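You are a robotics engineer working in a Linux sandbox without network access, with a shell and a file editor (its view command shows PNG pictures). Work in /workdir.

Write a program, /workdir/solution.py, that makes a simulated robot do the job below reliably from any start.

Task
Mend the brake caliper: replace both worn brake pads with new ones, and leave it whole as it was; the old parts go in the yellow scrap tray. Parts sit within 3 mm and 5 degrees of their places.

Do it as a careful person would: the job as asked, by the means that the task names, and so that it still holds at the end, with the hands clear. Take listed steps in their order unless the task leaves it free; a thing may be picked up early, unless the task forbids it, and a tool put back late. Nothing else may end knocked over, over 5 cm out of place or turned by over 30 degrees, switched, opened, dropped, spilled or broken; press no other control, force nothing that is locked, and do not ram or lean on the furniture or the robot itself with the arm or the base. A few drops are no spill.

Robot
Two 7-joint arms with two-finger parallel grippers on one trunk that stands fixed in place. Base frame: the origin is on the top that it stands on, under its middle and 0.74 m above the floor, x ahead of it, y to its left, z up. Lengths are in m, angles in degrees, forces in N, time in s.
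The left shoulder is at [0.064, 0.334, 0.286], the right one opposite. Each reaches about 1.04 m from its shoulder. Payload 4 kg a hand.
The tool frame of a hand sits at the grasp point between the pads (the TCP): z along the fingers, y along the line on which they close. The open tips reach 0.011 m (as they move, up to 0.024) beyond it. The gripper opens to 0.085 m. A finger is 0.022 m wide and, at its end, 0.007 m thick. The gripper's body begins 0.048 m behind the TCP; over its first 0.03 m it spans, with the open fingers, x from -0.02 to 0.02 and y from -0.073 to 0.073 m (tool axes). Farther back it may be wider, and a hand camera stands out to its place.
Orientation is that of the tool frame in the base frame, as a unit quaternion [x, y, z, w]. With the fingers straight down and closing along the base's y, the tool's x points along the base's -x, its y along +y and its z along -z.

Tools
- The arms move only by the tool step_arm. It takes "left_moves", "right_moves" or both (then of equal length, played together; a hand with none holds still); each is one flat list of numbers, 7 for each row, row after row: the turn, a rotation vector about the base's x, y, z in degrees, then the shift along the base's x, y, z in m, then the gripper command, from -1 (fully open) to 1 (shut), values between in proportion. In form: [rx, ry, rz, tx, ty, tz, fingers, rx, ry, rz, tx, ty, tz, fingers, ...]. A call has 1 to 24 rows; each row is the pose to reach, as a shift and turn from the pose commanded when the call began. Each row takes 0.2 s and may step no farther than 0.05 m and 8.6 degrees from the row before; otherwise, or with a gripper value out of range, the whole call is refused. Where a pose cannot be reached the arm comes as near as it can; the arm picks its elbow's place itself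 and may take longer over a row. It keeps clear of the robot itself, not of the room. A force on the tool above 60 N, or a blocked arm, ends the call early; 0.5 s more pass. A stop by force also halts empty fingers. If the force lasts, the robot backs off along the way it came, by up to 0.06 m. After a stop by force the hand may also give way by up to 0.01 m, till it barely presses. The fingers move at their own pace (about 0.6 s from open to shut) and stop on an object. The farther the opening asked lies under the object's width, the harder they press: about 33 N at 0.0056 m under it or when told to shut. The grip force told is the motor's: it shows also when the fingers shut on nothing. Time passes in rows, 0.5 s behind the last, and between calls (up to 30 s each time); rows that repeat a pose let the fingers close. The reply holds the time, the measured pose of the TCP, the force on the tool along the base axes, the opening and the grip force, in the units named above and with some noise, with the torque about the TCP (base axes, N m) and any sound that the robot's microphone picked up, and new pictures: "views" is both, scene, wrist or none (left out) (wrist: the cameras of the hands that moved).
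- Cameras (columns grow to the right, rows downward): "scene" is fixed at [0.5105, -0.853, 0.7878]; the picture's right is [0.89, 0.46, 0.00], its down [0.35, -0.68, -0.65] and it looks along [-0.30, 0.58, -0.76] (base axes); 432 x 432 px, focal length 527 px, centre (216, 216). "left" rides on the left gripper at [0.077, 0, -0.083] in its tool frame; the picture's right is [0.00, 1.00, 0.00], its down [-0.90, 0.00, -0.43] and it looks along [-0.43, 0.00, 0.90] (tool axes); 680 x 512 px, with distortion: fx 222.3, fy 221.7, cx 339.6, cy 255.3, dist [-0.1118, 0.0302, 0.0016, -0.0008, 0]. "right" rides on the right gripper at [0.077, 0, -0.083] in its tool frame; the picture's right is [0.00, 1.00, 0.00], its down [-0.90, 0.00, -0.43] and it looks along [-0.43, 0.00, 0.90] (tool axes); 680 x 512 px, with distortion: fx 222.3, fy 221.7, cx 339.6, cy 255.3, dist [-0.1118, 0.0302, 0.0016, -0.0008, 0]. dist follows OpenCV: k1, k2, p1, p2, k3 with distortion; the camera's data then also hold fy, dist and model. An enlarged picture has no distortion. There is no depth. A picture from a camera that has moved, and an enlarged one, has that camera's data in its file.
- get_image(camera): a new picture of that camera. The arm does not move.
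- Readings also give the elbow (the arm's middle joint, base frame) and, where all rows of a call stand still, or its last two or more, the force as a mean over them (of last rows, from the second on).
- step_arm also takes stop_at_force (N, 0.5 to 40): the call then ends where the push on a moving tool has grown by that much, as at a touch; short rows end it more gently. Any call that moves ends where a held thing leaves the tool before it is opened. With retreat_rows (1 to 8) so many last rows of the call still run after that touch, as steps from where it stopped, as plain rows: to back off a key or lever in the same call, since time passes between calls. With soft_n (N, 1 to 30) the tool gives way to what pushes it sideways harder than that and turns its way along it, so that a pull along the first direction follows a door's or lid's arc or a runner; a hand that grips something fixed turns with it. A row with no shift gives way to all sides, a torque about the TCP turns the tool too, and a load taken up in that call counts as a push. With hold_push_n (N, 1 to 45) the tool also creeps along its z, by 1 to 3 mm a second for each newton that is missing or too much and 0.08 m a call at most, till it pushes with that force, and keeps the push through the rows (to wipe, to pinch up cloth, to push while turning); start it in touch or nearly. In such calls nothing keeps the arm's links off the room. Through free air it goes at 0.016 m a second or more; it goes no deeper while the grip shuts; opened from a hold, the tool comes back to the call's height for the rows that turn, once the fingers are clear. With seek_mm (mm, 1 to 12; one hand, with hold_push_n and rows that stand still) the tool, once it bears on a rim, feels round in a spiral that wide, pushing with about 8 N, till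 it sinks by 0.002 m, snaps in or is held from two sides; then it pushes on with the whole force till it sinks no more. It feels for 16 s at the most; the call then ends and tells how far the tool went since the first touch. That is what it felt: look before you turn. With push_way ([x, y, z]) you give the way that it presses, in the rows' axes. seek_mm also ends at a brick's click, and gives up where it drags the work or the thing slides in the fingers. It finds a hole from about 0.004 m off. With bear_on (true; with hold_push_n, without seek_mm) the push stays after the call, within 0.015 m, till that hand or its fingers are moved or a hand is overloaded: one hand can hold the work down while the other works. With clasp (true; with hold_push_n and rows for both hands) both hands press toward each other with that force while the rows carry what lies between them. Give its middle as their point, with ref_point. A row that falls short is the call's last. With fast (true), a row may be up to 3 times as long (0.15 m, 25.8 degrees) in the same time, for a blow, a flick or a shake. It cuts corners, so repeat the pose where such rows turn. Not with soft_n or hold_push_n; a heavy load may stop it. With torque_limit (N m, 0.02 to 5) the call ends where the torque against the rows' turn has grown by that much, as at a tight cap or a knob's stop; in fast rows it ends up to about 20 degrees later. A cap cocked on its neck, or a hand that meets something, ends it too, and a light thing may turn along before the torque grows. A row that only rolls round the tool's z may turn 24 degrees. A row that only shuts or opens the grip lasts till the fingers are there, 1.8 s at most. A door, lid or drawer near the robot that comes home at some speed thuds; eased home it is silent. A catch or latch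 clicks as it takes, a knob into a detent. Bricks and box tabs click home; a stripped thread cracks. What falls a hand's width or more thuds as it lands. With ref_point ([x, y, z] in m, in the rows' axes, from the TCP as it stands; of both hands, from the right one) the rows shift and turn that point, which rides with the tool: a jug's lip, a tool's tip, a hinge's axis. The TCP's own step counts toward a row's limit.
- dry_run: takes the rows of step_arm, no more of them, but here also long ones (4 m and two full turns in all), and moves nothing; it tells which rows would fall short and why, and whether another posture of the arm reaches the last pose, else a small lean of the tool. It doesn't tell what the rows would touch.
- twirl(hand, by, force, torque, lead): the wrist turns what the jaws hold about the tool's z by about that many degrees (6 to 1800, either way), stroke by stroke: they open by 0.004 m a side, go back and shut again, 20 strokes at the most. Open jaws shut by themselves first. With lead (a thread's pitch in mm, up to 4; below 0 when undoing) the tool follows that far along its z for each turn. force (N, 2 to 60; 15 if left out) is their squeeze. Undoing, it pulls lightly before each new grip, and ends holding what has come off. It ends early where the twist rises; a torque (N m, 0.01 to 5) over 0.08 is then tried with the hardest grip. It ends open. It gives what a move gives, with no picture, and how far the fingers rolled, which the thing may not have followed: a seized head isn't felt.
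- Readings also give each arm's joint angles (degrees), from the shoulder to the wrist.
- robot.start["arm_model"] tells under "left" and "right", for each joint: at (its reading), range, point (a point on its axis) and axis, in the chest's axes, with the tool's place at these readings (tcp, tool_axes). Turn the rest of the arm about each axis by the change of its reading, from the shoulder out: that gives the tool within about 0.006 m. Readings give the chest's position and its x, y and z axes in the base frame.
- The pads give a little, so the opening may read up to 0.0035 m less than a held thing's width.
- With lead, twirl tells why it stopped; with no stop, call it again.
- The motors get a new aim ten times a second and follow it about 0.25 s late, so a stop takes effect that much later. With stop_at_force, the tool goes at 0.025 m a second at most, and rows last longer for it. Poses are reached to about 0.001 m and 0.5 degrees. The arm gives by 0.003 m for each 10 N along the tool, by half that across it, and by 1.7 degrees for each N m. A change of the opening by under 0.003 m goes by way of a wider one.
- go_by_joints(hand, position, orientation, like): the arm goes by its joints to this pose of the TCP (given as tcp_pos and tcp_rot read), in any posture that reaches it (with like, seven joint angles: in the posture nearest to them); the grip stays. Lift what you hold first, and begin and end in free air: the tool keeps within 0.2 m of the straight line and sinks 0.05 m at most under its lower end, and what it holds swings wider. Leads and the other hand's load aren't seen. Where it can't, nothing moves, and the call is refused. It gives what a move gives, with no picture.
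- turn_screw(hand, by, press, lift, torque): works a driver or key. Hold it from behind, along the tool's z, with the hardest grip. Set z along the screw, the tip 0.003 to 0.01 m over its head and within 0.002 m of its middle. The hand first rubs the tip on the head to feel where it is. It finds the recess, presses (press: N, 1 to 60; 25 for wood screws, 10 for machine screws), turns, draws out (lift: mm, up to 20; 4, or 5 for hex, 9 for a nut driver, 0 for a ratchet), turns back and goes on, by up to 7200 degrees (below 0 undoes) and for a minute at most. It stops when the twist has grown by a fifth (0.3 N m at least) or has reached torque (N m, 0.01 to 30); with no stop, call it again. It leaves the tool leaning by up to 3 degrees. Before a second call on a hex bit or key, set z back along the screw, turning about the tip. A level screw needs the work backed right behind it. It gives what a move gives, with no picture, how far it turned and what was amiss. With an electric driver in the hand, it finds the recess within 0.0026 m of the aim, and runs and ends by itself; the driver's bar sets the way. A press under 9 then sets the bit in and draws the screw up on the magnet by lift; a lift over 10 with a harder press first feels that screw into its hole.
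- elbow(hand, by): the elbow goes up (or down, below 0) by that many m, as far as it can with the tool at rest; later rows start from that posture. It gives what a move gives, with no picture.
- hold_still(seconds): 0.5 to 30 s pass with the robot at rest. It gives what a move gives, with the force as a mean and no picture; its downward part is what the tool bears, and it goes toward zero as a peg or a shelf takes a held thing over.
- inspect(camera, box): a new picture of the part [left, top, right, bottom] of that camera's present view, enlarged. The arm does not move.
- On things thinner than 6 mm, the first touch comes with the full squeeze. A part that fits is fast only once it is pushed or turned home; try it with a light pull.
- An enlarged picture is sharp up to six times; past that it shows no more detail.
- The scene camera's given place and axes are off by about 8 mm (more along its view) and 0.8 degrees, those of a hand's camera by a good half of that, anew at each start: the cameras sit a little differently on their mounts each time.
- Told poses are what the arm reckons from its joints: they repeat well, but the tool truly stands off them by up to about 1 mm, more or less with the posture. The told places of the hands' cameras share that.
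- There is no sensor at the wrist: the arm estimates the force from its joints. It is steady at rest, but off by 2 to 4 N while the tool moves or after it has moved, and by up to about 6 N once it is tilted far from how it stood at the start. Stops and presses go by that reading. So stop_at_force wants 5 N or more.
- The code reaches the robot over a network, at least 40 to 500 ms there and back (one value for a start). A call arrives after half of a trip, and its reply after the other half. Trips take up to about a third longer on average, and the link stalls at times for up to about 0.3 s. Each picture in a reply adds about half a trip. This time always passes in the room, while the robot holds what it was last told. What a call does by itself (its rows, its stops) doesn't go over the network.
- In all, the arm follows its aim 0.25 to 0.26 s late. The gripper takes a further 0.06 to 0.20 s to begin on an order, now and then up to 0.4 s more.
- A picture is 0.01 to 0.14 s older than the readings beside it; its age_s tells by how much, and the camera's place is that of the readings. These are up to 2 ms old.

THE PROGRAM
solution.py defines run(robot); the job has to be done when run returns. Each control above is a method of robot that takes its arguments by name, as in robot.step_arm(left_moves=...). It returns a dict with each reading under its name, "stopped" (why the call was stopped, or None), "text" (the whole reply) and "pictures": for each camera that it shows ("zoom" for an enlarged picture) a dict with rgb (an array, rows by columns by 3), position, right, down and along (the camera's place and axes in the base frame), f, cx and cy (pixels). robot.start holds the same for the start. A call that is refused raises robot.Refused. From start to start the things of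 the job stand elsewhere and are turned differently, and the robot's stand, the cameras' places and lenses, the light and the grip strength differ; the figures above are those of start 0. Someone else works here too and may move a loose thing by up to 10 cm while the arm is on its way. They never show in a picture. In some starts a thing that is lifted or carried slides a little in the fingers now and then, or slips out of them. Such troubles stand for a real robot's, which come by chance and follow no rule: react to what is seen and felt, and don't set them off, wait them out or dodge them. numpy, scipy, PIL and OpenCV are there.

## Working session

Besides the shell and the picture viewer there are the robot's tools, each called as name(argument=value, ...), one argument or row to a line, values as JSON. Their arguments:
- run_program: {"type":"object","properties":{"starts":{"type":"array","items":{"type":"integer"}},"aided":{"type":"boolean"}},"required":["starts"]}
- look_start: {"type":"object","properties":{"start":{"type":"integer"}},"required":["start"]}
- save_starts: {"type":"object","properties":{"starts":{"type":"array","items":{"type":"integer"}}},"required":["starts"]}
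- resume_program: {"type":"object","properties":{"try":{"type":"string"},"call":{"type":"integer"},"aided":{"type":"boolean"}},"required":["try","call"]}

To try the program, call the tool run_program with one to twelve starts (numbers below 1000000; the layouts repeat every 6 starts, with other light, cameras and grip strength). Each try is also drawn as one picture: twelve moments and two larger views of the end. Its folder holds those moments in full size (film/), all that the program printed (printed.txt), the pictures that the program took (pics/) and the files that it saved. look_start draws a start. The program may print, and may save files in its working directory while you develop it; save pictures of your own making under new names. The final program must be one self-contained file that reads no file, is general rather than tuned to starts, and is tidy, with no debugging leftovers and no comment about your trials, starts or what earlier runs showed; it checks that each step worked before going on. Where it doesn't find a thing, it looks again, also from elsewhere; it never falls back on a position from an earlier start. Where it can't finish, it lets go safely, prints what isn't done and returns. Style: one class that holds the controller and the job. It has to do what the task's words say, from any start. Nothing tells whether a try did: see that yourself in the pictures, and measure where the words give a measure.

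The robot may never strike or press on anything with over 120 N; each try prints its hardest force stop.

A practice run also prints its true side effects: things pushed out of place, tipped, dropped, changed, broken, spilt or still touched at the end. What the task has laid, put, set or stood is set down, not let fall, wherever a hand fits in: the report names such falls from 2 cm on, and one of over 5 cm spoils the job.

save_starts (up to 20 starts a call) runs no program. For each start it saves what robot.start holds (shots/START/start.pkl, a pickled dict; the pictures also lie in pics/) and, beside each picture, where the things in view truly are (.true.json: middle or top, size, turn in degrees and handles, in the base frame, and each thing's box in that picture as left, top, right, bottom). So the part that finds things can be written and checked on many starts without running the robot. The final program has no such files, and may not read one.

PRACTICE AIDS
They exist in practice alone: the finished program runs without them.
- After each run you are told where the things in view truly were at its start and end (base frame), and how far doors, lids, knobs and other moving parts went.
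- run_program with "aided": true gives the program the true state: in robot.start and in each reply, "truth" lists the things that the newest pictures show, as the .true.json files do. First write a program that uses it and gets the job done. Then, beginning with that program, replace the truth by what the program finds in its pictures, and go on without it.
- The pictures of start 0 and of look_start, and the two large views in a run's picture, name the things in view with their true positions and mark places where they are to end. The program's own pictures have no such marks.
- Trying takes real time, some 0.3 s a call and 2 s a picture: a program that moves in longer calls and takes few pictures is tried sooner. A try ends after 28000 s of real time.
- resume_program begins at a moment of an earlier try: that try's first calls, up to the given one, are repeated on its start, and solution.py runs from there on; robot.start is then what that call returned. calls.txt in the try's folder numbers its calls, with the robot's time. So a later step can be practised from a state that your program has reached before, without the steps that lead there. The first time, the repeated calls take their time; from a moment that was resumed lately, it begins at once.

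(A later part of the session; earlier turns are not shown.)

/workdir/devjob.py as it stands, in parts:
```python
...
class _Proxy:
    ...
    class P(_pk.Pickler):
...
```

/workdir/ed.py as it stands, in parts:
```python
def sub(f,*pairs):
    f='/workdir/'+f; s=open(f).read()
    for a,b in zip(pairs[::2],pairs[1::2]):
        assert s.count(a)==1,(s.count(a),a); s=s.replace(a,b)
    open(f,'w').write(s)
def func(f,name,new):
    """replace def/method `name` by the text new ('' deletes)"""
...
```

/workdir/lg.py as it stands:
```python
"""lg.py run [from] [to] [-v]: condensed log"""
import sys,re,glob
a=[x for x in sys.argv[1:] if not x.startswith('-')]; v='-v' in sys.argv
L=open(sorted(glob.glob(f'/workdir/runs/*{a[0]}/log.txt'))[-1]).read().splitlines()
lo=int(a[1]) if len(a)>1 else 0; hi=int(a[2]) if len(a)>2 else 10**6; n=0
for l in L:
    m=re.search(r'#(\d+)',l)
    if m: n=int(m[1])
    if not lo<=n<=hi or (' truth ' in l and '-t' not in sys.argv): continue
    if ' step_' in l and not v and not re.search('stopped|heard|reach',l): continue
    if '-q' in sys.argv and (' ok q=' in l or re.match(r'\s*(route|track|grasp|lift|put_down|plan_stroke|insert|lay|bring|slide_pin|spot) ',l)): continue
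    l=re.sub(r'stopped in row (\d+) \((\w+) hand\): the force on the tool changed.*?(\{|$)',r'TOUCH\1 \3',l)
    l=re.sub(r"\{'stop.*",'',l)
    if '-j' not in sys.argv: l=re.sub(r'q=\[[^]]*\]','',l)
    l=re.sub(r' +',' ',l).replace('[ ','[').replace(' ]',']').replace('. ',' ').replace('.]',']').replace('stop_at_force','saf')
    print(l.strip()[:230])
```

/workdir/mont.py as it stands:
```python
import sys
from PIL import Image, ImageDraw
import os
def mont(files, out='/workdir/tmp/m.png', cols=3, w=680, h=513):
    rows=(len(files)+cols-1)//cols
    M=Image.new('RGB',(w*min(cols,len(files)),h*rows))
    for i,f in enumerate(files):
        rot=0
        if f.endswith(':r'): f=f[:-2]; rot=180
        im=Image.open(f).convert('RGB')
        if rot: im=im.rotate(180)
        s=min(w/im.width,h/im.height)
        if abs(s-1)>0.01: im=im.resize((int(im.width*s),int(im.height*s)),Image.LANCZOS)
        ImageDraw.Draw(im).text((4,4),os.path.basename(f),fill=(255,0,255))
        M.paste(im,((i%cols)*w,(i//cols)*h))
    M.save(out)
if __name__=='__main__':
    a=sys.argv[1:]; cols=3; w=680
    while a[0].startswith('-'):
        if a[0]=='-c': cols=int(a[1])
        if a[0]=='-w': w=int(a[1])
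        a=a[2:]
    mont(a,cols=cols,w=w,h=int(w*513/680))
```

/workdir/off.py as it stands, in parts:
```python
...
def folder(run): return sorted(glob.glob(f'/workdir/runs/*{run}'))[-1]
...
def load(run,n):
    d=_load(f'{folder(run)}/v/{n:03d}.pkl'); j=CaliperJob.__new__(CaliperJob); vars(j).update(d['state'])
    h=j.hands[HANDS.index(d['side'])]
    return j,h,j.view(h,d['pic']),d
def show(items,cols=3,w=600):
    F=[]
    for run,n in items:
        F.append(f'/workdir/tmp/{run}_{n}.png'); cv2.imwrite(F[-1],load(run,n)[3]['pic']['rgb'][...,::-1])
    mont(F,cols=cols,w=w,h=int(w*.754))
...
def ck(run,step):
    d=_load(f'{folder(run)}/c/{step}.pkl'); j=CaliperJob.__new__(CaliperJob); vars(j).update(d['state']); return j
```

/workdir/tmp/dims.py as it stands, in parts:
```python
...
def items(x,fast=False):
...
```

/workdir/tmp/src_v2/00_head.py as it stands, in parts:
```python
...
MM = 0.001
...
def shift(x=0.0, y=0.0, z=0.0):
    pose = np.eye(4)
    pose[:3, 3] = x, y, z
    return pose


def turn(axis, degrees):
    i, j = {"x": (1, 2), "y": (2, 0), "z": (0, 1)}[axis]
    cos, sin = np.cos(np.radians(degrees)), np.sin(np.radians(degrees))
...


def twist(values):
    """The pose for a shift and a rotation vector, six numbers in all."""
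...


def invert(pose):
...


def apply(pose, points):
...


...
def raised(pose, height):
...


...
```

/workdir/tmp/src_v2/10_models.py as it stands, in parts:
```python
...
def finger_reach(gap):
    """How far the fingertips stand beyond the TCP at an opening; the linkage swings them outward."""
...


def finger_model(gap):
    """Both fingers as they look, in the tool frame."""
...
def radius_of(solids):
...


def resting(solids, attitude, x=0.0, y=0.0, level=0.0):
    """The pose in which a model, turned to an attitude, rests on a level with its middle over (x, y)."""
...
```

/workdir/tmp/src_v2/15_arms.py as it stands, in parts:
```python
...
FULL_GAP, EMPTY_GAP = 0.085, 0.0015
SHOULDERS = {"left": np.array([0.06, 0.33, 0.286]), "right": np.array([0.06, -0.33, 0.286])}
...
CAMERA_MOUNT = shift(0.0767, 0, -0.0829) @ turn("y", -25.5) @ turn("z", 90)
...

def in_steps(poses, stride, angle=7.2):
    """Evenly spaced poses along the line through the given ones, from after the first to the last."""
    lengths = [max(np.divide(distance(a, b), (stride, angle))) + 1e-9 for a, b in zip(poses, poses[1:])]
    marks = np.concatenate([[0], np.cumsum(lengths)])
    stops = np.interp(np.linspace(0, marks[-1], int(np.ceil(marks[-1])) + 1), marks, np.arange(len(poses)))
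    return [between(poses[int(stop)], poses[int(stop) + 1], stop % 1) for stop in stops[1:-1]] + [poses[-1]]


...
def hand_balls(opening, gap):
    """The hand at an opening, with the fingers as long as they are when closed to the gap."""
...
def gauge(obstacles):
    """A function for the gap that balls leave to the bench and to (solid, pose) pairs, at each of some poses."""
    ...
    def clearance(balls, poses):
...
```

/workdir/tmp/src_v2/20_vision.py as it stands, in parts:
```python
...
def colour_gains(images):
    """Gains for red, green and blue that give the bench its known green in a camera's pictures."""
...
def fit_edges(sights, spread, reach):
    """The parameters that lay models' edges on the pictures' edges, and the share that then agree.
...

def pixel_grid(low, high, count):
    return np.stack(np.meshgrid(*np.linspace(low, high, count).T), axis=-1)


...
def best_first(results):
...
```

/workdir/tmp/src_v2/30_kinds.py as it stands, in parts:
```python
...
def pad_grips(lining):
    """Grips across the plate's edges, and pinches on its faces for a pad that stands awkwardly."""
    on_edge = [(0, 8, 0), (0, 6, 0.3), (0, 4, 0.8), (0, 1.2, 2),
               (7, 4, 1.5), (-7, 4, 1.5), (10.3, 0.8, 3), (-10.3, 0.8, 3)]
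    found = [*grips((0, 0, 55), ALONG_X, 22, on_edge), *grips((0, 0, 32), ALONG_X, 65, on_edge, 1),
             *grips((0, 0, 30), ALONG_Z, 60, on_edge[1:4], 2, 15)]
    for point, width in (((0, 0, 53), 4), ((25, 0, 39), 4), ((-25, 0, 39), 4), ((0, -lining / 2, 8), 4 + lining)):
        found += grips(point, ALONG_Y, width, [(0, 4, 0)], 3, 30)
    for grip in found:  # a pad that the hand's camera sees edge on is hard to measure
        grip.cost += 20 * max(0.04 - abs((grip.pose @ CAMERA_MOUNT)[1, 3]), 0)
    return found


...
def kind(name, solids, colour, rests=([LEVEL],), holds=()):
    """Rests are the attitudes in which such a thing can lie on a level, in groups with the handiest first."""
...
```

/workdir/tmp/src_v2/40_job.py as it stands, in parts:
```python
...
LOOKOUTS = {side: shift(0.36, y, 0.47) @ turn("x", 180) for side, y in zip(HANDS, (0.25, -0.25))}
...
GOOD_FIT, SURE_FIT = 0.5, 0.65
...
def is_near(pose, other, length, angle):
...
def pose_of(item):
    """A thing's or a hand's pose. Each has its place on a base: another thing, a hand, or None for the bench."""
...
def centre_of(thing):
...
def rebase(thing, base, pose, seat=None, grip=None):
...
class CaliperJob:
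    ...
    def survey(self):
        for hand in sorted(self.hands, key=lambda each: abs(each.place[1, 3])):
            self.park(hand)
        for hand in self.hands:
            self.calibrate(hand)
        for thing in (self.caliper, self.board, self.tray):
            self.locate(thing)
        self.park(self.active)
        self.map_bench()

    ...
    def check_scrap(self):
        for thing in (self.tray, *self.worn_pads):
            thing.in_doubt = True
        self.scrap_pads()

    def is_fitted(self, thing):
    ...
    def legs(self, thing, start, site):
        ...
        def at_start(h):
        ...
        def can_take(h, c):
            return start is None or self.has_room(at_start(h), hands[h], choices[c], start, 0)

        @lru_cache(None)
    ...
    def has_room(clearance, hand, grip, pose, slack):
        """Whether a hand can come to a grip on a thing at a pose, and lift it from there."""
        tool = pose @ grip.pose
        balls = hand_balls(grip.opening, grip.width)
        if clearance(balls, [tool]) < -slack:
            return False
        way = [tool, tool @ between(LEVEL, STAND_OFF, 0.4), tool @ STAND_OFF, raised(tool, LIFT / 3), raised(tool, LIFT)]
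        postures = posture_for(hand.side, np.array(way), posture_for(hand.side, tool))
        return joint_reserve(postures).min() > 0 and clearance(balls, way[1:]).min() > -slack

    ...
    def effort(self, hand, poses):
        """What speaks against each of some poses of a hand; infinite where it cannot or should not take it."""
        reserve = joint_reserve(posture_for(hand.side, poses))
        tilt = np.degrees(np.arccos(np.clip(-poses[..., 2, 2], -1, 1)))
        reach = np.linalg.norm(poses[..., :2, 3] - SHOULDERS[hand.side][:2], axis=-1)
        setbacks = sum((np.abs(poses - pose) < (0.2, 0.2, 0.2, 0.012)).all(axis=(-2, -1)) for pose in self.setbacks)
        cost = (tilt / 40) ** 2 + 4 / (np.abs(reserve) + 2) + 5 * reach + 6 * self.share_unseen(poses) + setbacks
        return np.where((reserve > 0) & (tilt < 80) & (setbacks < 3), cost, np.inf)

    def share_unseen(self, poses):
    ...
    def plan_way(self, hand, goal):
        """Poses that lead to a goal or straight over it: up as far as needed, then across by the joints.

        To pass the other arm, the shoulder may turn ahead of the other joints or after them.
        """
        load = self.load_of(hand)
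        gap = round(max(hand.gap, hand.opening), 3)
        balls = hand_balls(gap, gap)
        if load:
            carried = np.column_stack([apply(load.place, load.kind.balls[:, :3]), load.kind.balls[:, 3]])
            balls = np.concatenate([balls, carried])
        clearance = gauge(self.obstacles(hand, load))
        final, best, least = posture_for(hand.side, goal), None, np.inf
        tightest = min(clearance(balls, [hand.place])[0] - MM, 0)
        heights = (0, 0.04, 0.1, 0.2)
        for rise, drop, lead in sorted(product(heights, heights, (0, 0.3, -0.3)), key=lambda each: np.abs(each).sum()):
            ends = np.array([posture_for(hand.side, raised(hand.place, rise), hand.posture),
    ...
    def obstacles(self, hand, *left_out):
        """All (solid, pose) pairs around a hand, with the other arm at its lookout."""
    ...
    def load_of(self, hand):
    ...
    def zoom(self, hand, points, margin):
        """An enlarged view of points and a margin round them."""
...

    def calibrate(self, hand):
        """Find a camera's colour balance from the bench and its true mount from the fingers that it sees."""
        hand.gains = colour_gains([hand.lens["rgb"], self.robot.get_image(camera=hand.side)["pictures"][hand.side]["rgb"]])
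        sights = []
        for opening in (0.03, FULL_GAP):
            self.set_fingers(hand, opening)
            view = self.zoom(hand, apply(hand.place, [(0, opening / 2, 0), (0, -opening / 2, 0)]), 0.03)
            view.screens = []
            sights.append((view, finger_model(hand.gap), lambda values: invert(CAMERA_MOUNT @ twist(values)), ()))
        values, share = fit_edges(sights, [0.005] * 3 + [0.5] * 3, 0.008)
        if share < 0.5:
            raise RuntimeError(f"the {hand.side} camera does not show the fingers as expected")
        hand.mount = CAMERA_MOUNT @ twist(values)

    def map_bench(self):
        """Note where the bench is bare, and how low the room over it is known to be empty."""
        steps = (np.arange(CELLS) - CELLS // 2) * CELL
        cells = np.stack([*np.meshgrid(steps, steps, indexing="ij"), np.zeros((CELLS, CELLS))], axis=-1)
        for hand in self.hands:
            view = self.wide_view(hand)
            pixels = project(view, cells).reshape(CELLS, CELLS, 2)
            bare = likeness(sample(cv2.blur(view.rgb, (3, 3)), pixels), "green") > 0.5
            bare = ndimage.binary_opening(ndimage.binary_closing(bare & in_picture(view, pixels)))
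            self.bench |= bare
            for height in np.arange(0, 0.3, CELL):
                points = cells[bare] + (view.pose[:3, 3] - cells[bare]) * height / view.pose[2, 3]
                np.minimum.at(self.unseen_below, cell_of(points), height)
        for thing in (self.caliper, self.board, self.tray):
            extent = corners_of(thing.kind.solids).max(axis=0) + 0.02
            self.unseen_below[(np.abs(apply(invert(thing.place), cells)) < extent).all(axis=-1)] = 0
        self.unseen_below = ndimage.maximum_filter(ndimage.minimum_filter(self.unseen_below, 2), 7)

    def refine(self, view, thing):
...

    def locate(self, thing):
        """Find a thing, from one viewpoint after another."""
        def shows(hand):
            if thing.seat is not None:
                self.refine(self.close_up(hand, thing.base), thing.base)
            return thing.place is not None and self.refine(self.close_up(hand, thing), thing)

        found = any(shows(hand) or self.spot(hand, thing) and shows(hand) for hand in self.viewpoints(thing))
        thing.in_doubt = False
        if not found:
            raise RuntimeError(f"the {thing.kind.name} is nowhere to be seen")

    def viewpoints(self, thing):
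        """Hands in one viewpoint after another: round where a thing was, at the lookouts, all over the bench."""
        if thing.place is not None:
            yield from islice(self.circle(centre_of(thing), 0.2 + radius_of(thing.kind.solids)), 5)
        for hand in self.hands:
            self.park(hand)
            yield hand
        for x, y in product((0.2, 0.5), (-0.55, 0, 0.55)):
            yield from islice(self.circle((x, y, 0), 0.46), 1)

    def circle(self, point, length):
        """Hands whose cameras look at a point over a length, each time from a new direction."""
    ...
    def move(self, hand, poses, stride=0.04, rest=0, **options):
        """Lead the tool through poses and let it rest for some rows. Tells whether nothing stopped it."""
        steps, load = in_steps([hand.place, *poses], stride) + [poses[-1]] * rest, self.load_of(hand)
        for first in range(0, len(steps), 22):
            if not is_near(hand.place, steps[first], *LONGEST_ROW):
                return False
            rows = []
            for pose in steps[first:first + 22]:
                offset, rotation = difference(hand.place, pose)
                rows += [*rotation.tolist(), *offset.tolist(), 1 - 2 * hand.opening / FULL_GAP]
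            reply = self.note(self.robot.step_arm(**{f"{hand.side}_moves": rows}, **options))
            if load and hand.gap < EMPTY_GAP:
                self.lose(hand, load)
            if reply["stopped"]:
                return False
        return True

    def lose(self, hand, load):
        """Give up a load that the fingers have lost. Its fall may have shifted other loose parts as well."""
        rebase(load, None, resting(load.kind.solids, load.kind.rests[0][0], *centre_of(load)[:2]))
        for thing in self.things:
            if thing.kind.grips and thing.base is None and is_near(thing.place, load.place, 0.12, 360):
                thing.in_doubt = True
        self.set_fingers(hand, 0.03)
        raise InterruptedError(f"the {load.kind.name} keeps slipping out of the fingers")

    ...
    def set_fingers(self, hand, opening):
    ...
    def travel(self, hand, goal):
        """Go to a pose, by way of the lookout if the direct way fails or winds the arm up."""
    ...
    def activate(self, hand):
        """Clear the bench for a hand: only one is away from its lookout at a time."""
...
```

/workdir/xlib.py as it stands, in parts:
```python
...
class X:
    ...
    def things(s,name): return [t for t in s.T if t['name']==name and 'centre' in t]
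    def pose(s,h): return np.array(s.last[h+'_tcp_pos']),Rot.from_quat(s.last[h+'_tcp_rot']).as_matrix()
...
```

View /workdir/tmp/m.png

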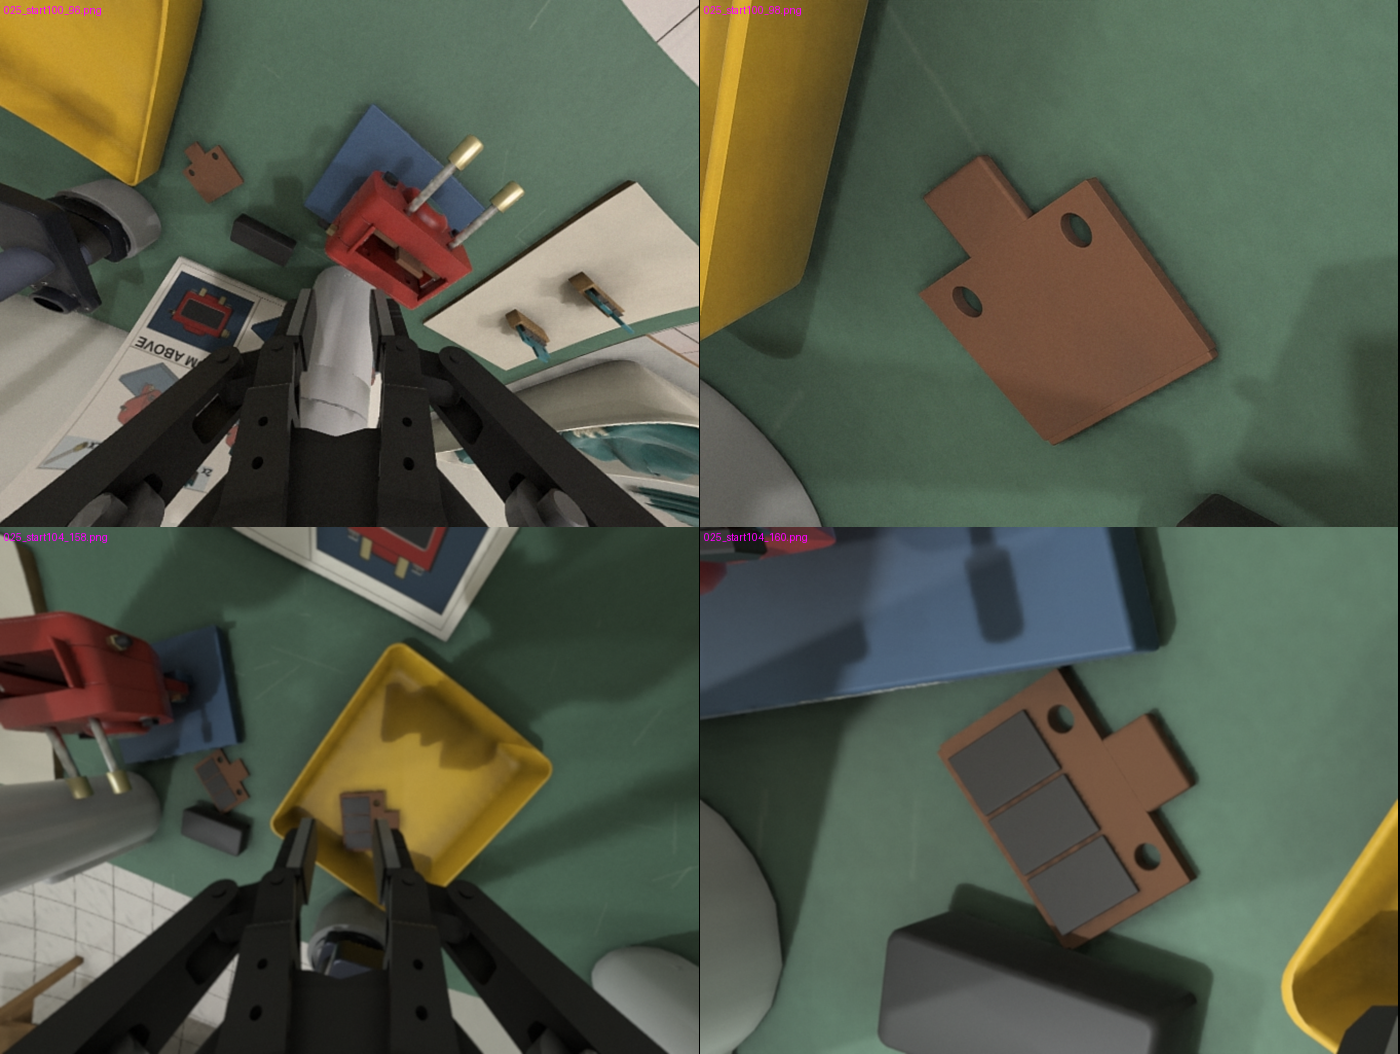

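```bash
cd /workdir && cat > tmp/x.py <<'E'
from off import *
for run,n in (('025_start100',101),('025_start104',163)):
    j,h,v,d=load(run,n); j.setbacks=[]
    pad=[p for p in j.worn_pads if p.base is None][0]; P=pose_of(pad)
    obs=j.obstacles(h,pad)+[(p,P) for p in pad.kind.solids]
    for g in pad.kind.grips:
        T=P@g.pose
        if T[2,2]>-0.999: continue
        B=hand_balls(g.opening,g.width); C=apply(T,B[:,:3]); floor=(C[:,2]-B[:,3]).min()
        gaps=[((C@(p.planes@invert(q))[:,:3].T+(p.planes@invert(q))[:,3]).max(1)-B[:,3]).min() for p,q in obs]
        k=np.argmin(gaps)
        if floor>-0.001: print(round(g.width*1e3),round(g.cost,1),round(floor*1e3,1),k,len(obs),obs[k][0].colour,round(gaps[k]*1e3,1))
E
python3 - < tmp/x.py
```

```text
22 2.0 1.1 38 69 yellow -5.5
22 3.0 1.5 38 69 yellow -7.6
22 3.0 1.5 38 69 yellow -7.7
22 2.0 1.1 38 69 yellow -5.5
22 3.0 1.5 38 69 yellow -7.7
22 3.0 1.5 38 69 yellow -7.6
65 3 1.1 48 69 yellow -5.2
65 4 1.5 47 69 yellow -7.6
65 4 1.5 47 69 yellow -1.4
65 3 1.1 48 69 yellow -5.2
65 4 1.5 47 69 yellow -1.4
65 4 1.5 47 69 yellow -7.6
60 4 1.1 37 69 yellow -2.6
60 4 1.1 37 69 yellow -2.6
22 2.0 0.1 11 69 red -10.3
22 3.0 0.5 24 69 None -8.6
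22 3.0 0.5 24 69 None -8.5
22 2.0 0.1 11 69 red -10.3
22 3.0 0.5 24 69 None -8.5
22 3.0 0.5 24 69 None -8.6
65 3 0.1 56 69 grey -15.8
65 4 0.5 56 69 grey -23.8
65 4 0.5 24 69 None -15.0
65 3 0.1 56 69 grey -15.8
65 4 0.5 24 69 None -15.0
65 4 0.5 56 69 grey -23.8
60 4 0.1 11 69 red -16.2
60 4 0.1 56 69 grey -15.0
```

```bash
cd /workdir && python3 lg.py 025_start108 222 392 -v 2>/dev/null | grep -A4 "^lift\|^->" | grep -v "^--\|^route\|^grasp\|^put_down\|gap=3[01]" | cut -c1-170 | head -70; cat > tmp/x.py <<'E'
from off import *
import re
log=open(folder('025_start108')+'/log.txt').read()
ns=[int(m) for m in re.findall(r'lift right new pad.*\n.*\n\s*#(\d+) refine',log)]; print(ns)
show([('025_start108',n) for n in ns if n>222][:8],cols=4,w=390)
E
python3 - < tmp/x.py
```

```text
-> right w=22 cost=3.0 z=[-45 -5 -89] to pad board [-0 35 9] up [0 0 100] z [-86 14 -50] cpu 0
lift right new pad
#232 step_15 r t=432.3 p=[287.2 -401.1 108.6] F=[0.6 0.5 -2.7] gap=22.0 saf=25
#233 refine new pad ok q=0.97 cm=0.97 q0=0.97 d=[0.1 0.2 0.3 1 -0.4 -0.1] place=[37.8 0.5 50.2 -89.3 -90.4 53.6]
-> right w=22 cost=3.0 held to pad board [-0 35 9] up [0 0 100] z [-87 14 -47] cpu 0
#234 step_22 r t=438.3 p=[186.1 -596.2 235.2] F=[-2.9 2.2 -0.2] gap=22.0
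#235 step_2 r t=440.0 p=[187.3 -596 176.4] F=[-2.2 -0.3 1.7] gap=0.0 stopped in row 2 (right hand): the held thing left the tool; the commanded pose is now the
-> right w=22 cost=1.5 z=[3 26 -97] to bench [-14 -695 7] up [0 100 0] z [-22 13 -97] cpu 1
#245 refine new pad ok q=0.95 cm=0.97 q0=0.95 d=[-1.1 -0.6 -0.7 -0.2 0 -0] place=[78.7 -607.7 16 7.2 123.8 123.8]
lift right new pad
#251 step_15 r t=471.2 p=[85.1 -552.4 105.9] F=[-0.3 0.3 0.4] gap=22.0 saf=25
#252 refine new pad ok q=0.66 cm=0.49 q0=0.66 d=[0.1 -0.3 -0.5 -0.1 0.7 -0.1] place=[59.4 -0.7 4.9 -58.3 -57.9 75]
-> right w=22 cost=1.5 held to bench [-14 -695 7] up [0 100 0] z [-22 13 -97] cpu 0
#253 step_10 r t=474.9 p=[-63.7 -666.6 97.2] F=[1.9 1.6 -0.5] gap=22.0
#254 refine new pad ok q=0.63 cm=0.49 q0=0.63 d=[0 -0 0 -0 -0 0] place=[59.4 -0.6 5 -58.3 -57.9 75]
lay right new pad
-> right w=22 cost=3.0 z=[22 -13 -97] to pad board [-0 35 9] up [0 0 100] z [-95 16 -25] cpu 0
#264 refine new pad ok q=0.98 cm=0.98 q0=0.98 d=[-0.3 -1.8 -0.8 -1.5 0.1 0.3] place=[-13.5 -694.8 7 52.3 -90.8 -90.8]
lift right new pad
#270 step_15 r t=507.5 p=[-74.9 -660 95.5] F=[2.5 1.2 -1.2] gap=22.0 saf=25
#271 refine new pad ok q=0.98 cm=0.98 q0=0.98 d=[-0.9 -1.1 0.2 -0.4 0.9 0.2] place=[62.9 -0.8 37.4 -81.1 -79.7 60.9]
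-> right w=22 cost=3.0 held to pad board [-0 35 9] up [0 0 100] z [-95 16 -26] cpu 0
#272 step_2 r t=509.6 p=[-74.7 -659.1 135.7] F=[2.4 -0.9 -1.3] gap=22.0
#273 step_18 r t=512.0 p=[71.7 -597.3 138.4] F=[-0.2 -0.5 1.8] gap=0.0 stopped in row 9 (right hand): the held thing left the tool; the commanded pose is now the {'heard'
-> right w=22 cost=1.5 z=[30 -17 -94] to pad board [0 -50 9] up [0 0 100] z [92 -16 -35] cpu 0
#283 refine new pad ok q=0.98 cm=0.96 q0=0.98 d=[0.5 -0.4 -1.9 -0.2 0 -0] place=[83.2 -666.9 16.1 52.9 -90.2 -90.2]
lift right new pad
#288 step_15 r t=542.1 p=[23.6 -633.3 102.4] F=[1.3 0.9 -0.8] gap=22.0 saf=25
#289 refine new pad ok q=0.89 cm=0.95 q0=0.89 d=[-0.3 -0.6 -1.4 0.5 0.2 -0.2] place=[-59.6 -0.7 40.3 -83.9 83.1 -59.1]
-> right w=22 cost=1.5 held to pad board [0 -50 9] up [0 0 100] z [93 -15 -34] cpu 0
#290 step_2 r t=544.0 p=[23.4 -632.7 142.7] F=[2.1 1.5 -0.1] gap=22.0
#291 step_22 r t=549.1 p=[220.6 -597.4 144.5] F=[1.9 -1.0 4.3] gap=0.0
-> right w=22 cost=3.0 z=[-26 25 -93] to pad board [-0 35 9] up [0 0 100] z [-76 13 -64] cpu 0
#302 refine new pad ok q=0.98 cm=0.98 q0=0.98 d=[-0.1 2.8 -0.8 0 -0 0.4] place=[185.9 -611.7 16.2 66.6 31.6 51.2]
lift right new pad
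#307 step_15 r t=584.4 p=[226.7 -643.1 130.1] F=[-0.4 1.0 -1.5] gap=22.0 saf=25
#308 refine new pad ok q=0.79 cm=0.68 q0=0.79 d=[0 0.1 0.2 0.1 -0.2 -0.2] place=[-32.1 -0.5 58.7 -97.7 97.1 -45.2]
-> right w=22 cost=3.0 held to pad board [-0 35 9] up [0 0 100] z [-76 13 -64] cpu 0
#309 step_22 r t=589.8 p=[194 -599.2 132.1] F=[-2.8 1.9 -1.0] gap=0.0 stopped in row 20 (right hand): the held thing left the tool; the commanded pose is now th
!! InterruptedError the new pad keeps slipping out of the fingers
-> right w=22 cost=1.5 z=[-22 85 -48] to pad board [-0 35 9] up [0 0 100] z [-57 10 -82] cpu 0
lift right new pad
#328 step_15 r t=634.3 p=[200 -655.4 76.7] F=[-1.4 -0.8 4.3] gap=0.0 saf=25 stopped in row 10 (right hand): the held thing left the tool; the commanded pose is now th
!! InterruptedError the new pad keeps slipping out of the fingers
locate new pad
-> right w=22 cost=1.5 z=[-22 76 -62] to pad board [-0 35 9] up [0 0 100] z [-70 12 -70] cpu 0
lift right new pad
#346 step_15 r t=672.4 p=[195.6 -654.8 112.6] F=[-2.9 1.2 1.1] gap=22.0 saf=25
#347 refine new pad ok q=0.87 cm=0.94 q0=0.87 d=[0.1 1.1 0.8 1.7 -0.2 0.2] place=[32.4 -0.1 56.7 -99.8 -99.5 43.1]
-> right w=22 cost=1.5 held to pad board [-0 35 9] up [0 0 100] z [-72 12 -68] cpu 0
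#348 step_3 r t=674.7 p=[195.4 -654.3 212.2] F=[-1.8 0.4 1.8] gap=22.0
#349 step_17 r t=678.9 p=[180 -596.5 141.3] F=[-2.3 0.3 0.9] gap=22.0
#350 refine new pad ok q=0.90 cm=0.88 q0=0.90 d=[0.1 -0.5 -0.1 -0.4 -0.1 0] place=[32.2 -0.1 57.1 -100.1 -99.7 42.9]
-> right w=22 cost=0.0 z=[17 -3 -99] to caliper [0 9 60] up [0 0 100] z [-18 -2 -98] cpu 0
lift right new pad
#368 step_15 r t=717.7 p=[159 -592 149.7] F=[2.5 2.0 -1.6] gap=22.0 saf=25
#369 refine new pad ok q=0.90 cm=0.90 q0=0.90 d=[0.1 0.4 0.8 1.1 0.2 0.4] place=[8.6 0 69.9 122.2 -122.8 -9.2]
-> right w=22 cost=0.0 held to caliper [0 9 60] up [0 0 100] z [-16 -1 -99] cpu 0
#370 step_22 r t=723.6 p=[249.7 -346 219.1] F=[-0.7 0.6 -1.5] gap=22.0
#371 step_6 r t=725.6 p=[221.4 -302.7 240.4] F=[1.5 1.4 -2.4] gap=22.0
#372 step_9 r t=728.3 p=[221.2 -302.9 200.3] F=[1.0 0.3 -0.4] gap=22.0 saf=15
-> right [-0 -17 18] z [0 9 -100] cost=0.5 0.0 cpu 0
#383 step_3 r t=750.6 p=[324.1 -313.1 183.3] F=[-1.9 1.5 -2.1] gap=20.0
#384 step_8 r t=753.0 p=[323.5 -313.4 143.5] F=[0.6 2.0 -0.4] gap=20.0 saf=15
#385 step_1 r t=754.0 p=[323.3 -313.5 143.4] F=[0.1 1.9 0.0] gap=20.0
[194, 214, 233, 252, 271, 289, 308, 347, 369]
```

View /workdir/tmp/m.png

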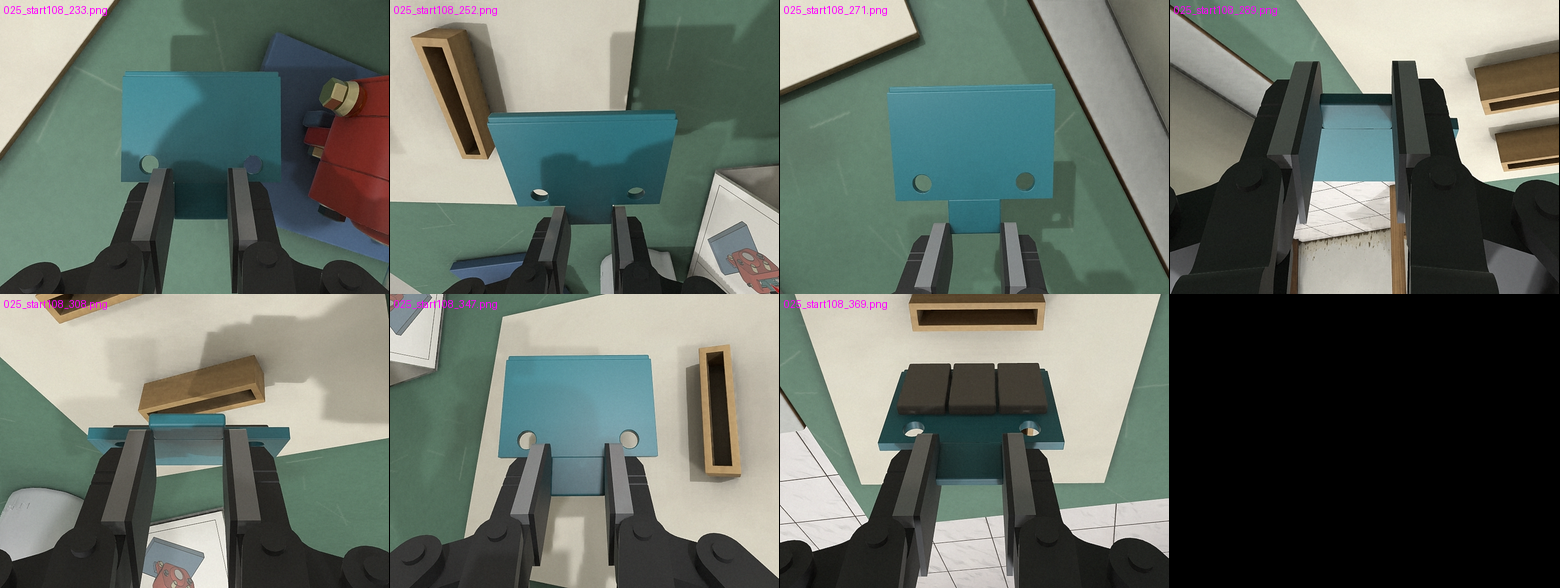

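```bash
cd /workdir
cat > tmp/e.py <<'E'
from ed import *
F='src/40_job.py'
func(F,'calibrate','''
    def calibrate(self, hand):
        """Find a camera's colour balance from the bench and its true mount from the fingers that it sees."""
        hand.gains = colour_gains([hand.lens["rgb"], self.robot.get_image(camera=hand.side)["pictures"][hand.side]["rgb"]])
        sights = []
        for opening in (0.03, FULL_GAP):
            self.set_fingers(hand, opening)
            view = self.zoom(hand, apply(hand.place, [(0, opening / 2, 0), (0, -opening / 2, 0)]), 0.03)
            view.screens = []
            sights.append((view, finger_model(hand.gap)))
        best = best_first(fit_mount(sights, CAMERA_MOUNT @ shift(*offset))
                          for offset in MM * np.array(list(product((-3, 3), (-3, 3), (-15, -5, 5, 15)))))[0]
        if best.quality < GOOD_FIT:
            raise RuntimeError(f"the {hand.side} camera does not show the fingers as expected")
        hand.mount = best.pose
''')
sub('src/20_vision.py','''def pixel_grid(''','''def fit_mount(sights, mount):
    """Refine a camera's pose in the tool frame from pairs of a view and the fingers that it shows."""
    values, share = fit_edges([(view, fingers, lambda each: invert(mount @ twist(each)), ()) for view, fingers in sights],
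                              [0.005] * 3 + [0.5] * 3, 0.008)
    return Record(pose=mount @ twist(values), quality=share)


def pixel_grid(''')
sub(F,'''        if clearance(balls, [tool]) < -slack:
            return False
''','''        if clearance(balls, [tool]) < -slack:
            return False
''',
'''            return start is None or self.has_room(at_start(h), hands[h], choices[c], start, 0)
''','''            grip = choices[c]
            return start is None or (self.has_room(at_start(h), hands[h], grip, start, 0)
                                     and at_goal[h](hand_balls(grip.width, grip.width), [start @ grip.pose]) > 0)
''',
'''        self.unseen_below = ndimage.maximum_filter(ndimage.minimum_filter(self.unseen_below, 2), 7)
''','''        self.unseen_below[(self.unseen_below >= 0.3) & (np.abs(cells[..., 1]) > 0.38)] = np.inf  # perhaps a wall
        self.unseen_below = ndimage.maximum_filter(ndimage.minimum_filter(self.unseen_below, 2), 7)
''',
'''        return np.where((reserve > 0) & (tilt < 80) & (setbacks < 3), cost, np.inf)
''','''        own_side = poses[..., 1, 3] * np.sign(SHOULDERS[hand.side][1]) > -0.14  # clear of the other arm
        return np.where((reserve > 0) & (tilt < 80) & (setbacks < 3) & own_side, cost, np.inf)
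''',
'''                thing.in_doubt = True
                self.setbacks.append(self.active.place)
''','''                self.doubt_around(thing)
                self.setbacks.append(self.active.place)
''',
'''        steps, load = in_steps([hand.place, *poses], stride) + [poses[-1]] * rest, self.load_of(hand)
''','''        load = self.load_of(hand)
        pace = 0.2 if load and load.grip.cost > 1 else 1
        steps = in_steps([hand.place, *poses], min(stride, 0.04 * pace), 7.2 * pace) + [poses[-1]] * rest
''',
'''        """Lead the tool through poses and let it rest for some rows. Tells whether nothing stopped it."""
''','''        """Lead the tool through poses, slowly if its grip is poor, and let it rest for some rows.

        Tells whether nothing stopped it.
        """
''',
'''    def locate(self, thing):''','''    def doubt_around(self, thing):
        """Have a thing looked for anew, and the loose things around it as well."""
        for other in self.things:
            if other is thing or other.base is None and is_near(other.place, pose_of(thing), 0.2, 360):
                other.in_doubt = True

    def locate(self, thing):''')
sub('src/15_arms.py','def in_steps(poses, stride, angle=7.2):','def in_steps(poses, stride, angle):')
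func(F,'lose','''
    def lose(self, hand, load):
        """Give up a load that the fingers have lost. Its fall may have shifted other things."""
        rebase(load, None, resting(load.kind.solids, load.kind.rests[0][0], *centre_of(load)[:2]))
        self.doubt_around(load)
        self.set_fingers(hand, 0.03)
        raise InterruptedError(f"the {load.kind.name} keeps slipping out of the fingers")
''')
func(F,'viewpoints','''
    def viewpoints(self, thing):
        """Hands in one viewpoint after another: round where a thing was, at the lookouts, and between those."""
        if thing.place is not None:
            yield from islice(self.circle(centre_of(thing), 0.2 + radius_of(thing.kind.solids)), 5)
        for (ahead, inward, roll), hand in product(((0, 0, 0), (0.12, 0.1, 0), (0.04, 0.18, 60)), self.hands):
            side = np.sign(SHOULDERS[hand.side][1])
            self.activate(hand)
            if self.travel(hand, shift(ahead, -side * inward) @ LOOKOUTS[hand.side] @ turn("z", side * roll)):
                yield hand
''')
E
python3 - < tmp/e.py && python3 build.py resume=/workdir/runs/025_start108/v/233.pkl until=5 limit=1500 && python3 -c "import devjob" && cat > tmp/x.py <<'E'
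from off import *
# which leans remain for a pad next to its twin
j=ck('025_start106',3); pad=j.worn_pads[0]; h=j.hands[1]; P=pose_of(pad)
cl=gauge(j.obstacles(h,pad)); cl2=gauge(j.obstacles(h,pad)+[(p,P) for p in pad.kind.solids]); tw=gauge([(p,pose_of(j.worn_pads[1])) for p in pad.kind.solids]*2)
out={}
for g in pad.kind.grips:
    if g.cost<1.6 and cl2(hand_balls(g.opening,g.width),[P@g.pose])>0 and g.pose[0,1]>0:
        out.setdefault((round(g.width*1e3),round(g.cost,1)),[]).append((round(np.degrees(np.arctan2(g.pose[1,2],-g.pose[2,2]))),round(tw(hand_balls(g.width,g.width),[P@g.pose])[0]*1e3,1)))
for k,v in out.items(): print(k,sorted(v))
E
python3 - < tmp/x.py | sed 's/np.float64//g' | cut -c1-400
```

```text
(22, 1.5) [(0, (-0.6)), (5, (-0.6)), (5, (10.3)), (10, (-0.6)), (10, (9.3)), (15, (-0.6)), (15, (8.1)), (20, (6.9)), (35, (-0.6)), (60, (-0.5)), (65, (-0.6))]
(22, (1.6)) [(55, (0.1))]
(22, (1.4)) [(40, (-0.6))]
(22, (1.3)) [(30, (-0.3))]
(22, (0.6)) [(25, (0.2))]
(22, (1.1)) [(25, (0.9))]
(22, (0.4)) [(20, (1.0))]
(22, (0.9)) [(20, (2.0))]
(22, 0.3) [(5, (3.7)), (10, (2.7)), (15, (1.8))]
(22, 0.8) [(5, (4.0)), (10, (3.3)), (15, (2.6))]
(22, 0.0) [(5, (3.9)), (10, (3.1))]
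```

resume_program(
  try="025_start108",
  call=233,
  aided=true,
)

```text
start 108: the program ran to its end; ended at 664 s after 99 calls; force stops 0; side effects: none; picture: runs/026_start108/film.png
truly, at the start (base frame, m): brake caliper middle [0.228, -0.302, 0.056], turned 95.0 degrees; new brake pad middle [0.249, -0.606, 0.039], turned 80.0 degrees; new brake pad middle [0.16, -0.592, 0.039], turned 80.0 degrees; pad pin middle [0.241, -0.322, 0.098], turned 95.0 degrees; pad pin middle [0.237, -0.28, 0.098], turned 95.0 degrees; dust cover middle [0.228, -0.302, 0.116], turned 95.0 degrees; yellow scrap tray top [0.233, -0.022, 0.004], turned 57.0 degrees; brake pad board middle [0.197, -0.598, 0.016], turned 80.0 degrees; yellow scrap tray middle [0.233, -0.022, 0.02], turned 57.0 degrees
truly, at the end (base frame, m): brake caliper middle [0.228, -0.302, 0.056], turned 95.0 degrees; new brake pad middle [0.235, -0.301, 0.09], turned -84.0 degrees; new brake pad middle [0.222, -0.302, 0.09], turned 95.0 degrees; pad pin middle [0.281, -0.317, 0.096], turned 96.0 degrees; pad pin middle [0.277, -0.276, 0.096], turned 95.0 degrees; dust cover middle [0.121, -0.158, 0.01], turned 150.0 degrees; worn brake pad middle [0.264, -0.042, 0.007], turned 56.0 degrees; worn brake pad middle [0.202, -0.002, 0.007], turned 57.0 degrees; yellow scrap tray top [0.233, -0.022, 0.004], turned 57.0 degrees; yellow scrap tray middle [0.233, -0.022, 0.02], turned 57.0 degrees; brake caliper leaflet middle [-0.111, -0.286, 0.133], turned 90.0 degrees; brake pad board middle [0.196, -0.597, 0.016], turned 80.0 degrees
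```

```bash
cd /workdir && python3 lg.py 026_start108 233 340 -v 2>/dev/null | grep -v "^route\|^grasp\|^put_down\|refine pad b\|refine cal\|^bring" | cut -c1-170 | head -64
```

```text
#234 hold_0 r t=434.0 p=[287.2 -401 108.1] F=[0.7 0.5 -2.3] gap=22.0 seconds=0.5
=== STEP 4 after call 234: set the new pads in
-> right w=22 cost=3.0 held to pad board [-0 35 9] up [0 0 100] z [-86 14 -49] cpu 0
#235 step_22 r t=439.5 p=[275.5 -445.3 126.6] F=[-0.7 1.0 -2.1] gap=22.0
#236 step_22 r t=444.7 p=[259 -489.9 149.9] F=[-2.4 2.7 -1.6] gap=22.0
#237 step_22 r t=449.9 p=[236.6 -531.3 177.1] F=[-0.8 0.5 0.1] gap=22.0
#238 step_22 r t=455.1 p=[211 -569.1 207.4] F=[-3.1 0.6 -0.8] gap=22.0
#239 step_19 r t=459.8 p=[186 -594.8 236.1] F=[-1.4 0.1 2.4] gap=0.0 stopped in row 19 (right hand): the held thing left the tool; the commanded pose is now th {'heard': 
#240 step_1 r t=461.2 p=[186.1 -594.9 236.1] F=[-2.0 0.5 2.6] gap=30.0
!! InterruptedError the new pad keeps slipping out of the fingers
locate pad board
#241 step_11 r t=464.2 p=[157.4 -530.9 310.5] F=[-1.1 -0.7 -1.1] gap=30.0
#242 hold_0 r t=465.5 p=[157.4 -531 310.7] F=[0.3 -0.7 -0.7] gap=30.0 seconds=0.5
locate new pad
#244 step_4 r t=467.8 p=[163.2 -524.2 169.8] F=[0.0 -0.9 0.8] gap=30.0
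#245 hold_0 r t=469.1 p=[163.4 -524 170.1] F=[0.4 -0.5 0.9] gap=30.0 seconds=0.5
#246 refine new pad FAIL q=0.02 cm=0.03 q0=0.00 d=[14.7 8.3 -3.6 0 -0.7 -0] place=[158.3 -560.8 7 90 0 0]
spot right new pad
#248 found new pad q=0.94 [117 -554 12] up [-0 100 -1] cpu 7 TRUE (235 -301 90 y-84 t1) (117 -555 14 y-112 t90)
#249 refine new pad ok q=0.92 cm=0.96 q0=0.91 d=[-0 -0.1 -0.1 -0.3 0 0.1] place=[144.5 -565.2 15.5 57.7 -84.8 -84.8]
-> right w=22 cost=1.5 z=[-32 13 -94] to bench [335 -414 7] up [0 100 0] z [-17 -30 -94] cpu 1
#250 step_6 r t=480.7 p=[104.6 -549.8 70.4] F=[0.8 0.7 1.5] gap=31.2
#251 step_1 r t=481.7 p=[104.7 -549.6 70.2] F=[0.6 1.6 1.7] gap=31.2
#252 refine new pad ok q=0.86 cm=0.95 q0=0.84 d=[0.6 0.3 -0.2 0 0 -0] place=[144.5 -565.8 15.5 57.7 -84.8 -84.8]
#253 step_6 r t=484.5 p=[99.9 -547.9 55.2] F=[1.6 0.0 2.0] gap=31.2 saf=10
#254 refine new pad ok q=0.88 cm=0.96 q0=0.88 d=[-0.1 -0.2 0 -0.3 0 -0.1] place=[144.5 -565.7 15.5 57.8 -84.7 -84.7]
#255 step_5 r t=487.1 p=[93 -546.3 36.6] F=[1.3 2.0 0.1] gap=31.2 saf=10
#256 step_2 r t=488.3 p=[94.4 -546.1 36.1] F=[0.1 2.1 -1.1] gap=31.2 saf=6
#257 step_1 r t=489.5 p=[94.4 -546.1 36.2] F=[0.5 2.2 -0.9] gap=22.0
lift right new pad
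#258 step_15 r t=493.2 p=[94.3 -546 105.6] F=[0.1 2.8 -2.4] gap=22.0 saf=25
#259 refine new pad ok q=0.68 cm=0.74 q0=0.62 d=[0.3 0.5 -0.1 0.1 -0.2 -0.1] place=[57.5 0.1 0.8 -54.2 -54.6 77.5]
-> right w=22 cost=1.5 held to bench [335 -414 7] up [0 100 0] z [-17 -30 -94] cpu 0
#260 step_22 r t=503.0 p=[178.1 -541.4 102.1] F=[-1.4 1.0 -0.1] gap=22.0
#261 step_22 r t=508.2 p=[263.3 -502 98.6] F=[0.1 0.9 -2.0] gap=22.0
#262 step_13 r t=511.5 p=[308.1 -460.4 97.3] F=[-0.6 -0.2 -1.0] gap=22.0
#263 refine new pad ok q=0.54 cm=0.49 q0=0.48 d=[-0.1 0.3 1.4 1.6 0.3 0.3] place=[56.1 -0 0.9 -53.4 -53.1 78.1]
lay right new pad
#264 step_13 r t=519.3 p=[308.8 -459.2 36.7] F=[1.2 1.4 -3.2] gap=22.0 saf=10
#265 step_7 r t=521.8 p=[309 -460.2 26.2] F=[1.2 1.0 -0.3] gap=22.0 saf=6 TOUCH7
#266 step_1 r t=523.0 p=[308.5 -459.2 26.2] F=[2.1 1.2 -1.0] gap=31.2
#267 step_5 r t=524.8 p=[315.8 -448.4 58.9] F=[0.6 1.7 -2.7] gap=31.2
locate new pad
#268 step_11 r t=527.8 p=[275.8 -389.6 170.1] F=[0.7 1.7 -1.4] gap=31.2
#269 hold_0 r t=529.0 p=[276 -389.7 169.8] F=[0.8 1.2 -1.5] gap=31.2 seconds=0.5
#270 refine new pad ok q=0.90 cm=0.98 q0=0.90 d=[-1 -1.4 -1.2 0.5 -0.5 -0.8] place=[334.7 -412.5 7 87.7 -23.8 -23.8]
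-> right w=22 cost=3.0 z=[33 55 -77] to pad board [-0 35 9] up [0 0 100] z [-76 13 -64] cpu 0
#271 step_16 r t=534.1 p=[291.4 -485.9 58.6] F=[-0.1 0.7 4.4] gap=31.2
#272 step_1 r t=535.0 p=[291.4 -485.5 58.8] F=[0.2 0.7 3.6] gap=31.2
#273 refine new pad ok q=0.99 cm=0.98 q0=0.98 d=[0.9 0.1 -1.3 -0 -0.1 -0] place=[336.1 -411.8 7 87.7 -23.9 -23.9]
#274 step_6 r t=537.8 p=[299 -476.6 47.3] F=[-1.5 -2.2 2.9] gap=31.2 saf=10
#275 refine new pad ok q=0.97 cm=0.95 q0=0.97 d=[0.1 0.1 -0 -0 0 -0] place=[336.2 -411.9 7 87.7 -23.9 -23.9]
#276 step_6 r t=540.6 p=[304.4 -465 30.8] F=[0.5 -2.7 5.0] gap=31.2 saf=10
#277 step_1 r t=542.0 p=[304.3 -465.3 31] F=[0.0 -2.2 5.2] gap=22.0
lift right new pad
#278 step_15 r t=545.8 p=[304.4 -465.8 101.6] F=[0.4 -0.7 0.0] gap=22.0 saf=25
#279 refine new pad ok q=0.88 cm=0.77 q0=0.88 d=[-0.2 0.2 -0.2 -0 -0.2 -0] place=[-32.6 -0.1 58.3 -97.4 97.6 -45.5]
-> right w=22 cost=3.0 held to pad board [-0 35 9] up [0 0 100] z [-76 13 -64] cpu 0
#280 step_22 r t=551.7 p=[260.6 -452.2 99.2] F=[-1.0 -0.8 1.4] gap=22.0
#281 step_22 r t=556.9 p=[214.4 -481 104.1] F=[-1.2 1.0 -0.1] gap=22.0
#282 step_22 r t=562.1 p=[187.4 -534.5 117.8] F=[-1.3 2.7 -0.1] gap=22.0
#283 step_20 r t=566.8 p=[185.4 -595.1 140.7] F=[-1.9 2.5 -0.1] gap=22.0
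#284 refine new pad ok q=0.83 cm=0.69 q0=0.83 d=[-0 -6.9 0.7 -7.1 -0 -0] place=[-27.6 -0.1 63.2 -102.1 102.2 -40.2]
insert right new pad
```

```bash
cd /workdir && cat > tmp/x.py <<'E'
from off import *
j,h,v,d=load('026_start108',273); pad=[p for p in j.new_pads if p.base is None][0]; P=pose_of(pad); print(six(P))
own=gauge([(p,raised(P,1)) for p in pad.kind.solids]); cl=gauge(j.obstacles(h,pad))
for g in pad.kind.grips:
    T=P@g.pose; lean=round(np.degrees(np.arccos(-g.pose[2,2])))
    if g.width==0.022 and T[2,2]<0 and lean in (40,45,50,60) :
        B=hand_balls(g.opening,g.width); a,b=own(B,[raised(T,1)])[0]*1e3,cl(B,[T])[0]*1e3
        if min(a,b)>-1.5: print(lean,round(g.cost,1),apply(invert(g.pose),(0,0,.055))*1e3-(0,0,finger_reach(.022)*1e3),'own %.1f other %.1f'%(a,b),j.effort(h,T[None]))
E
python3 - < tmp/x.py; grep -h -B1 -A3 "> .* w=[0-9]* cost=[1-9].* z=.* to pad board" runs/01[5-7]*/log.txt runs/025_start1{01,11}/log.txt | grep -e "->" | cut -c1-150
```

```text
[ 334.7 -412.5    7.    87.7  -23.8  -23.8]
45 1.5 [-7. -0. -4.] own 0.2 other 0.9 [inf]
45 3.0 [-10.3   0.   -0.8] own 1.9 other 4.4 [inf]
50 3.0 [10.3  0.  -0.8] own 1.3 other 2.9 [3.6]
50 2.0 [ 0.   0.  -1.2] own 1.2 other -1.5 [inf]
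50 1.5 [-7.  0. -4.] own -0.5 other 0.9 [inf]
50 3.0 [-10.3   0.   -0.8] own 1.3 other 5.4 [inf]
60 2.0 [ 0.  -0.  -1.2] own 0.2 other -0.1 [3.2]
60 3.0 [10.3 -0.  -0.8] own 0.1 other 5.4 [3.2]
60 2.0 [ 0.   0.  -1.2] own 0.2 other -0.1 [2.8]
60 3.0 [-10.3   0.   -0.8] own 0.1 other 5.4 [2.7]
   -> left w=22 cost=3.2 z=[  4. -65. -76.] to pad board [ 0. 40.  9.] up [  0.   0. 100.] z [-71.  -4. -71.] cpu 0
```

```bash
cd /workdir && cat > tmp/e.py <<'E'
from ed import *
F='src/40_job.py'
sub('src/30_kinds.py','''    on_edge = [(0, 8, 0), (0, 6, 0.3), (0, 4, 0.8), (0, 1.2, 2),
               (7, 4, 1.5), (-7, 4, 1.5), (10.3, 0.8, 3), (-10.3, 0.8, 3)]
''','''    on_edge = [(0, 8, 0), (0, 6, 0.3), (0, 4, 0.8), (0, 1.2, 2)]
    on_edge += [(s * aside, depth, cost) for s in (1, -1)
                for aside, depth, cost in ((7, 4, 1.5), (5.5, 2.5, 1.8), (3.5, 1.2, 2.2), (10.3, 0.8, 6))]
''')
sub(F,'''        load = self.load_of(hand)
        pace = 0.2 if load and load.grip.cost > 1 else 1
        steps = in_steps([hand.place, *poses], min(stride, 0.04 * pace), 7.2 * pace) + [poses[-1]] * rest
''','''        steps, load = in_steps([hand.place, *poses], stride) + [poses[-1]] * rest, self.load_of(hand)
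''','''        """Lead the tool through poses, slowly if its grip is poor, and let it rest for some rows.

        Tells whether nothing stopped it.
        """
''','''        """Lead the tool through poses and let it rest for some rows. Tells whether nothing stopped it."""
''')
sub('src/15_arms.py','def in_steps(poses, stride, angle):','def in_steps(poses, stride, angle=7.2):')
E
python3 - < tmp/e.py && python3 build.py resume=/workdir/runs/025_start108/v/223.pkl until=5 limit=1500 && python3 -c "import devjob"; ls runs/025_start108/v | sed -n '/^2[2-4]/p' | tr '\n' ' '
```

```text
220.pkl 221.pkl 222.pkl 223.pkl 227.pkl 229.pkl 233.pkl 239.pkl 240.pkl 241.pkl 242.pkl 245.pkl 247.pkl 
```

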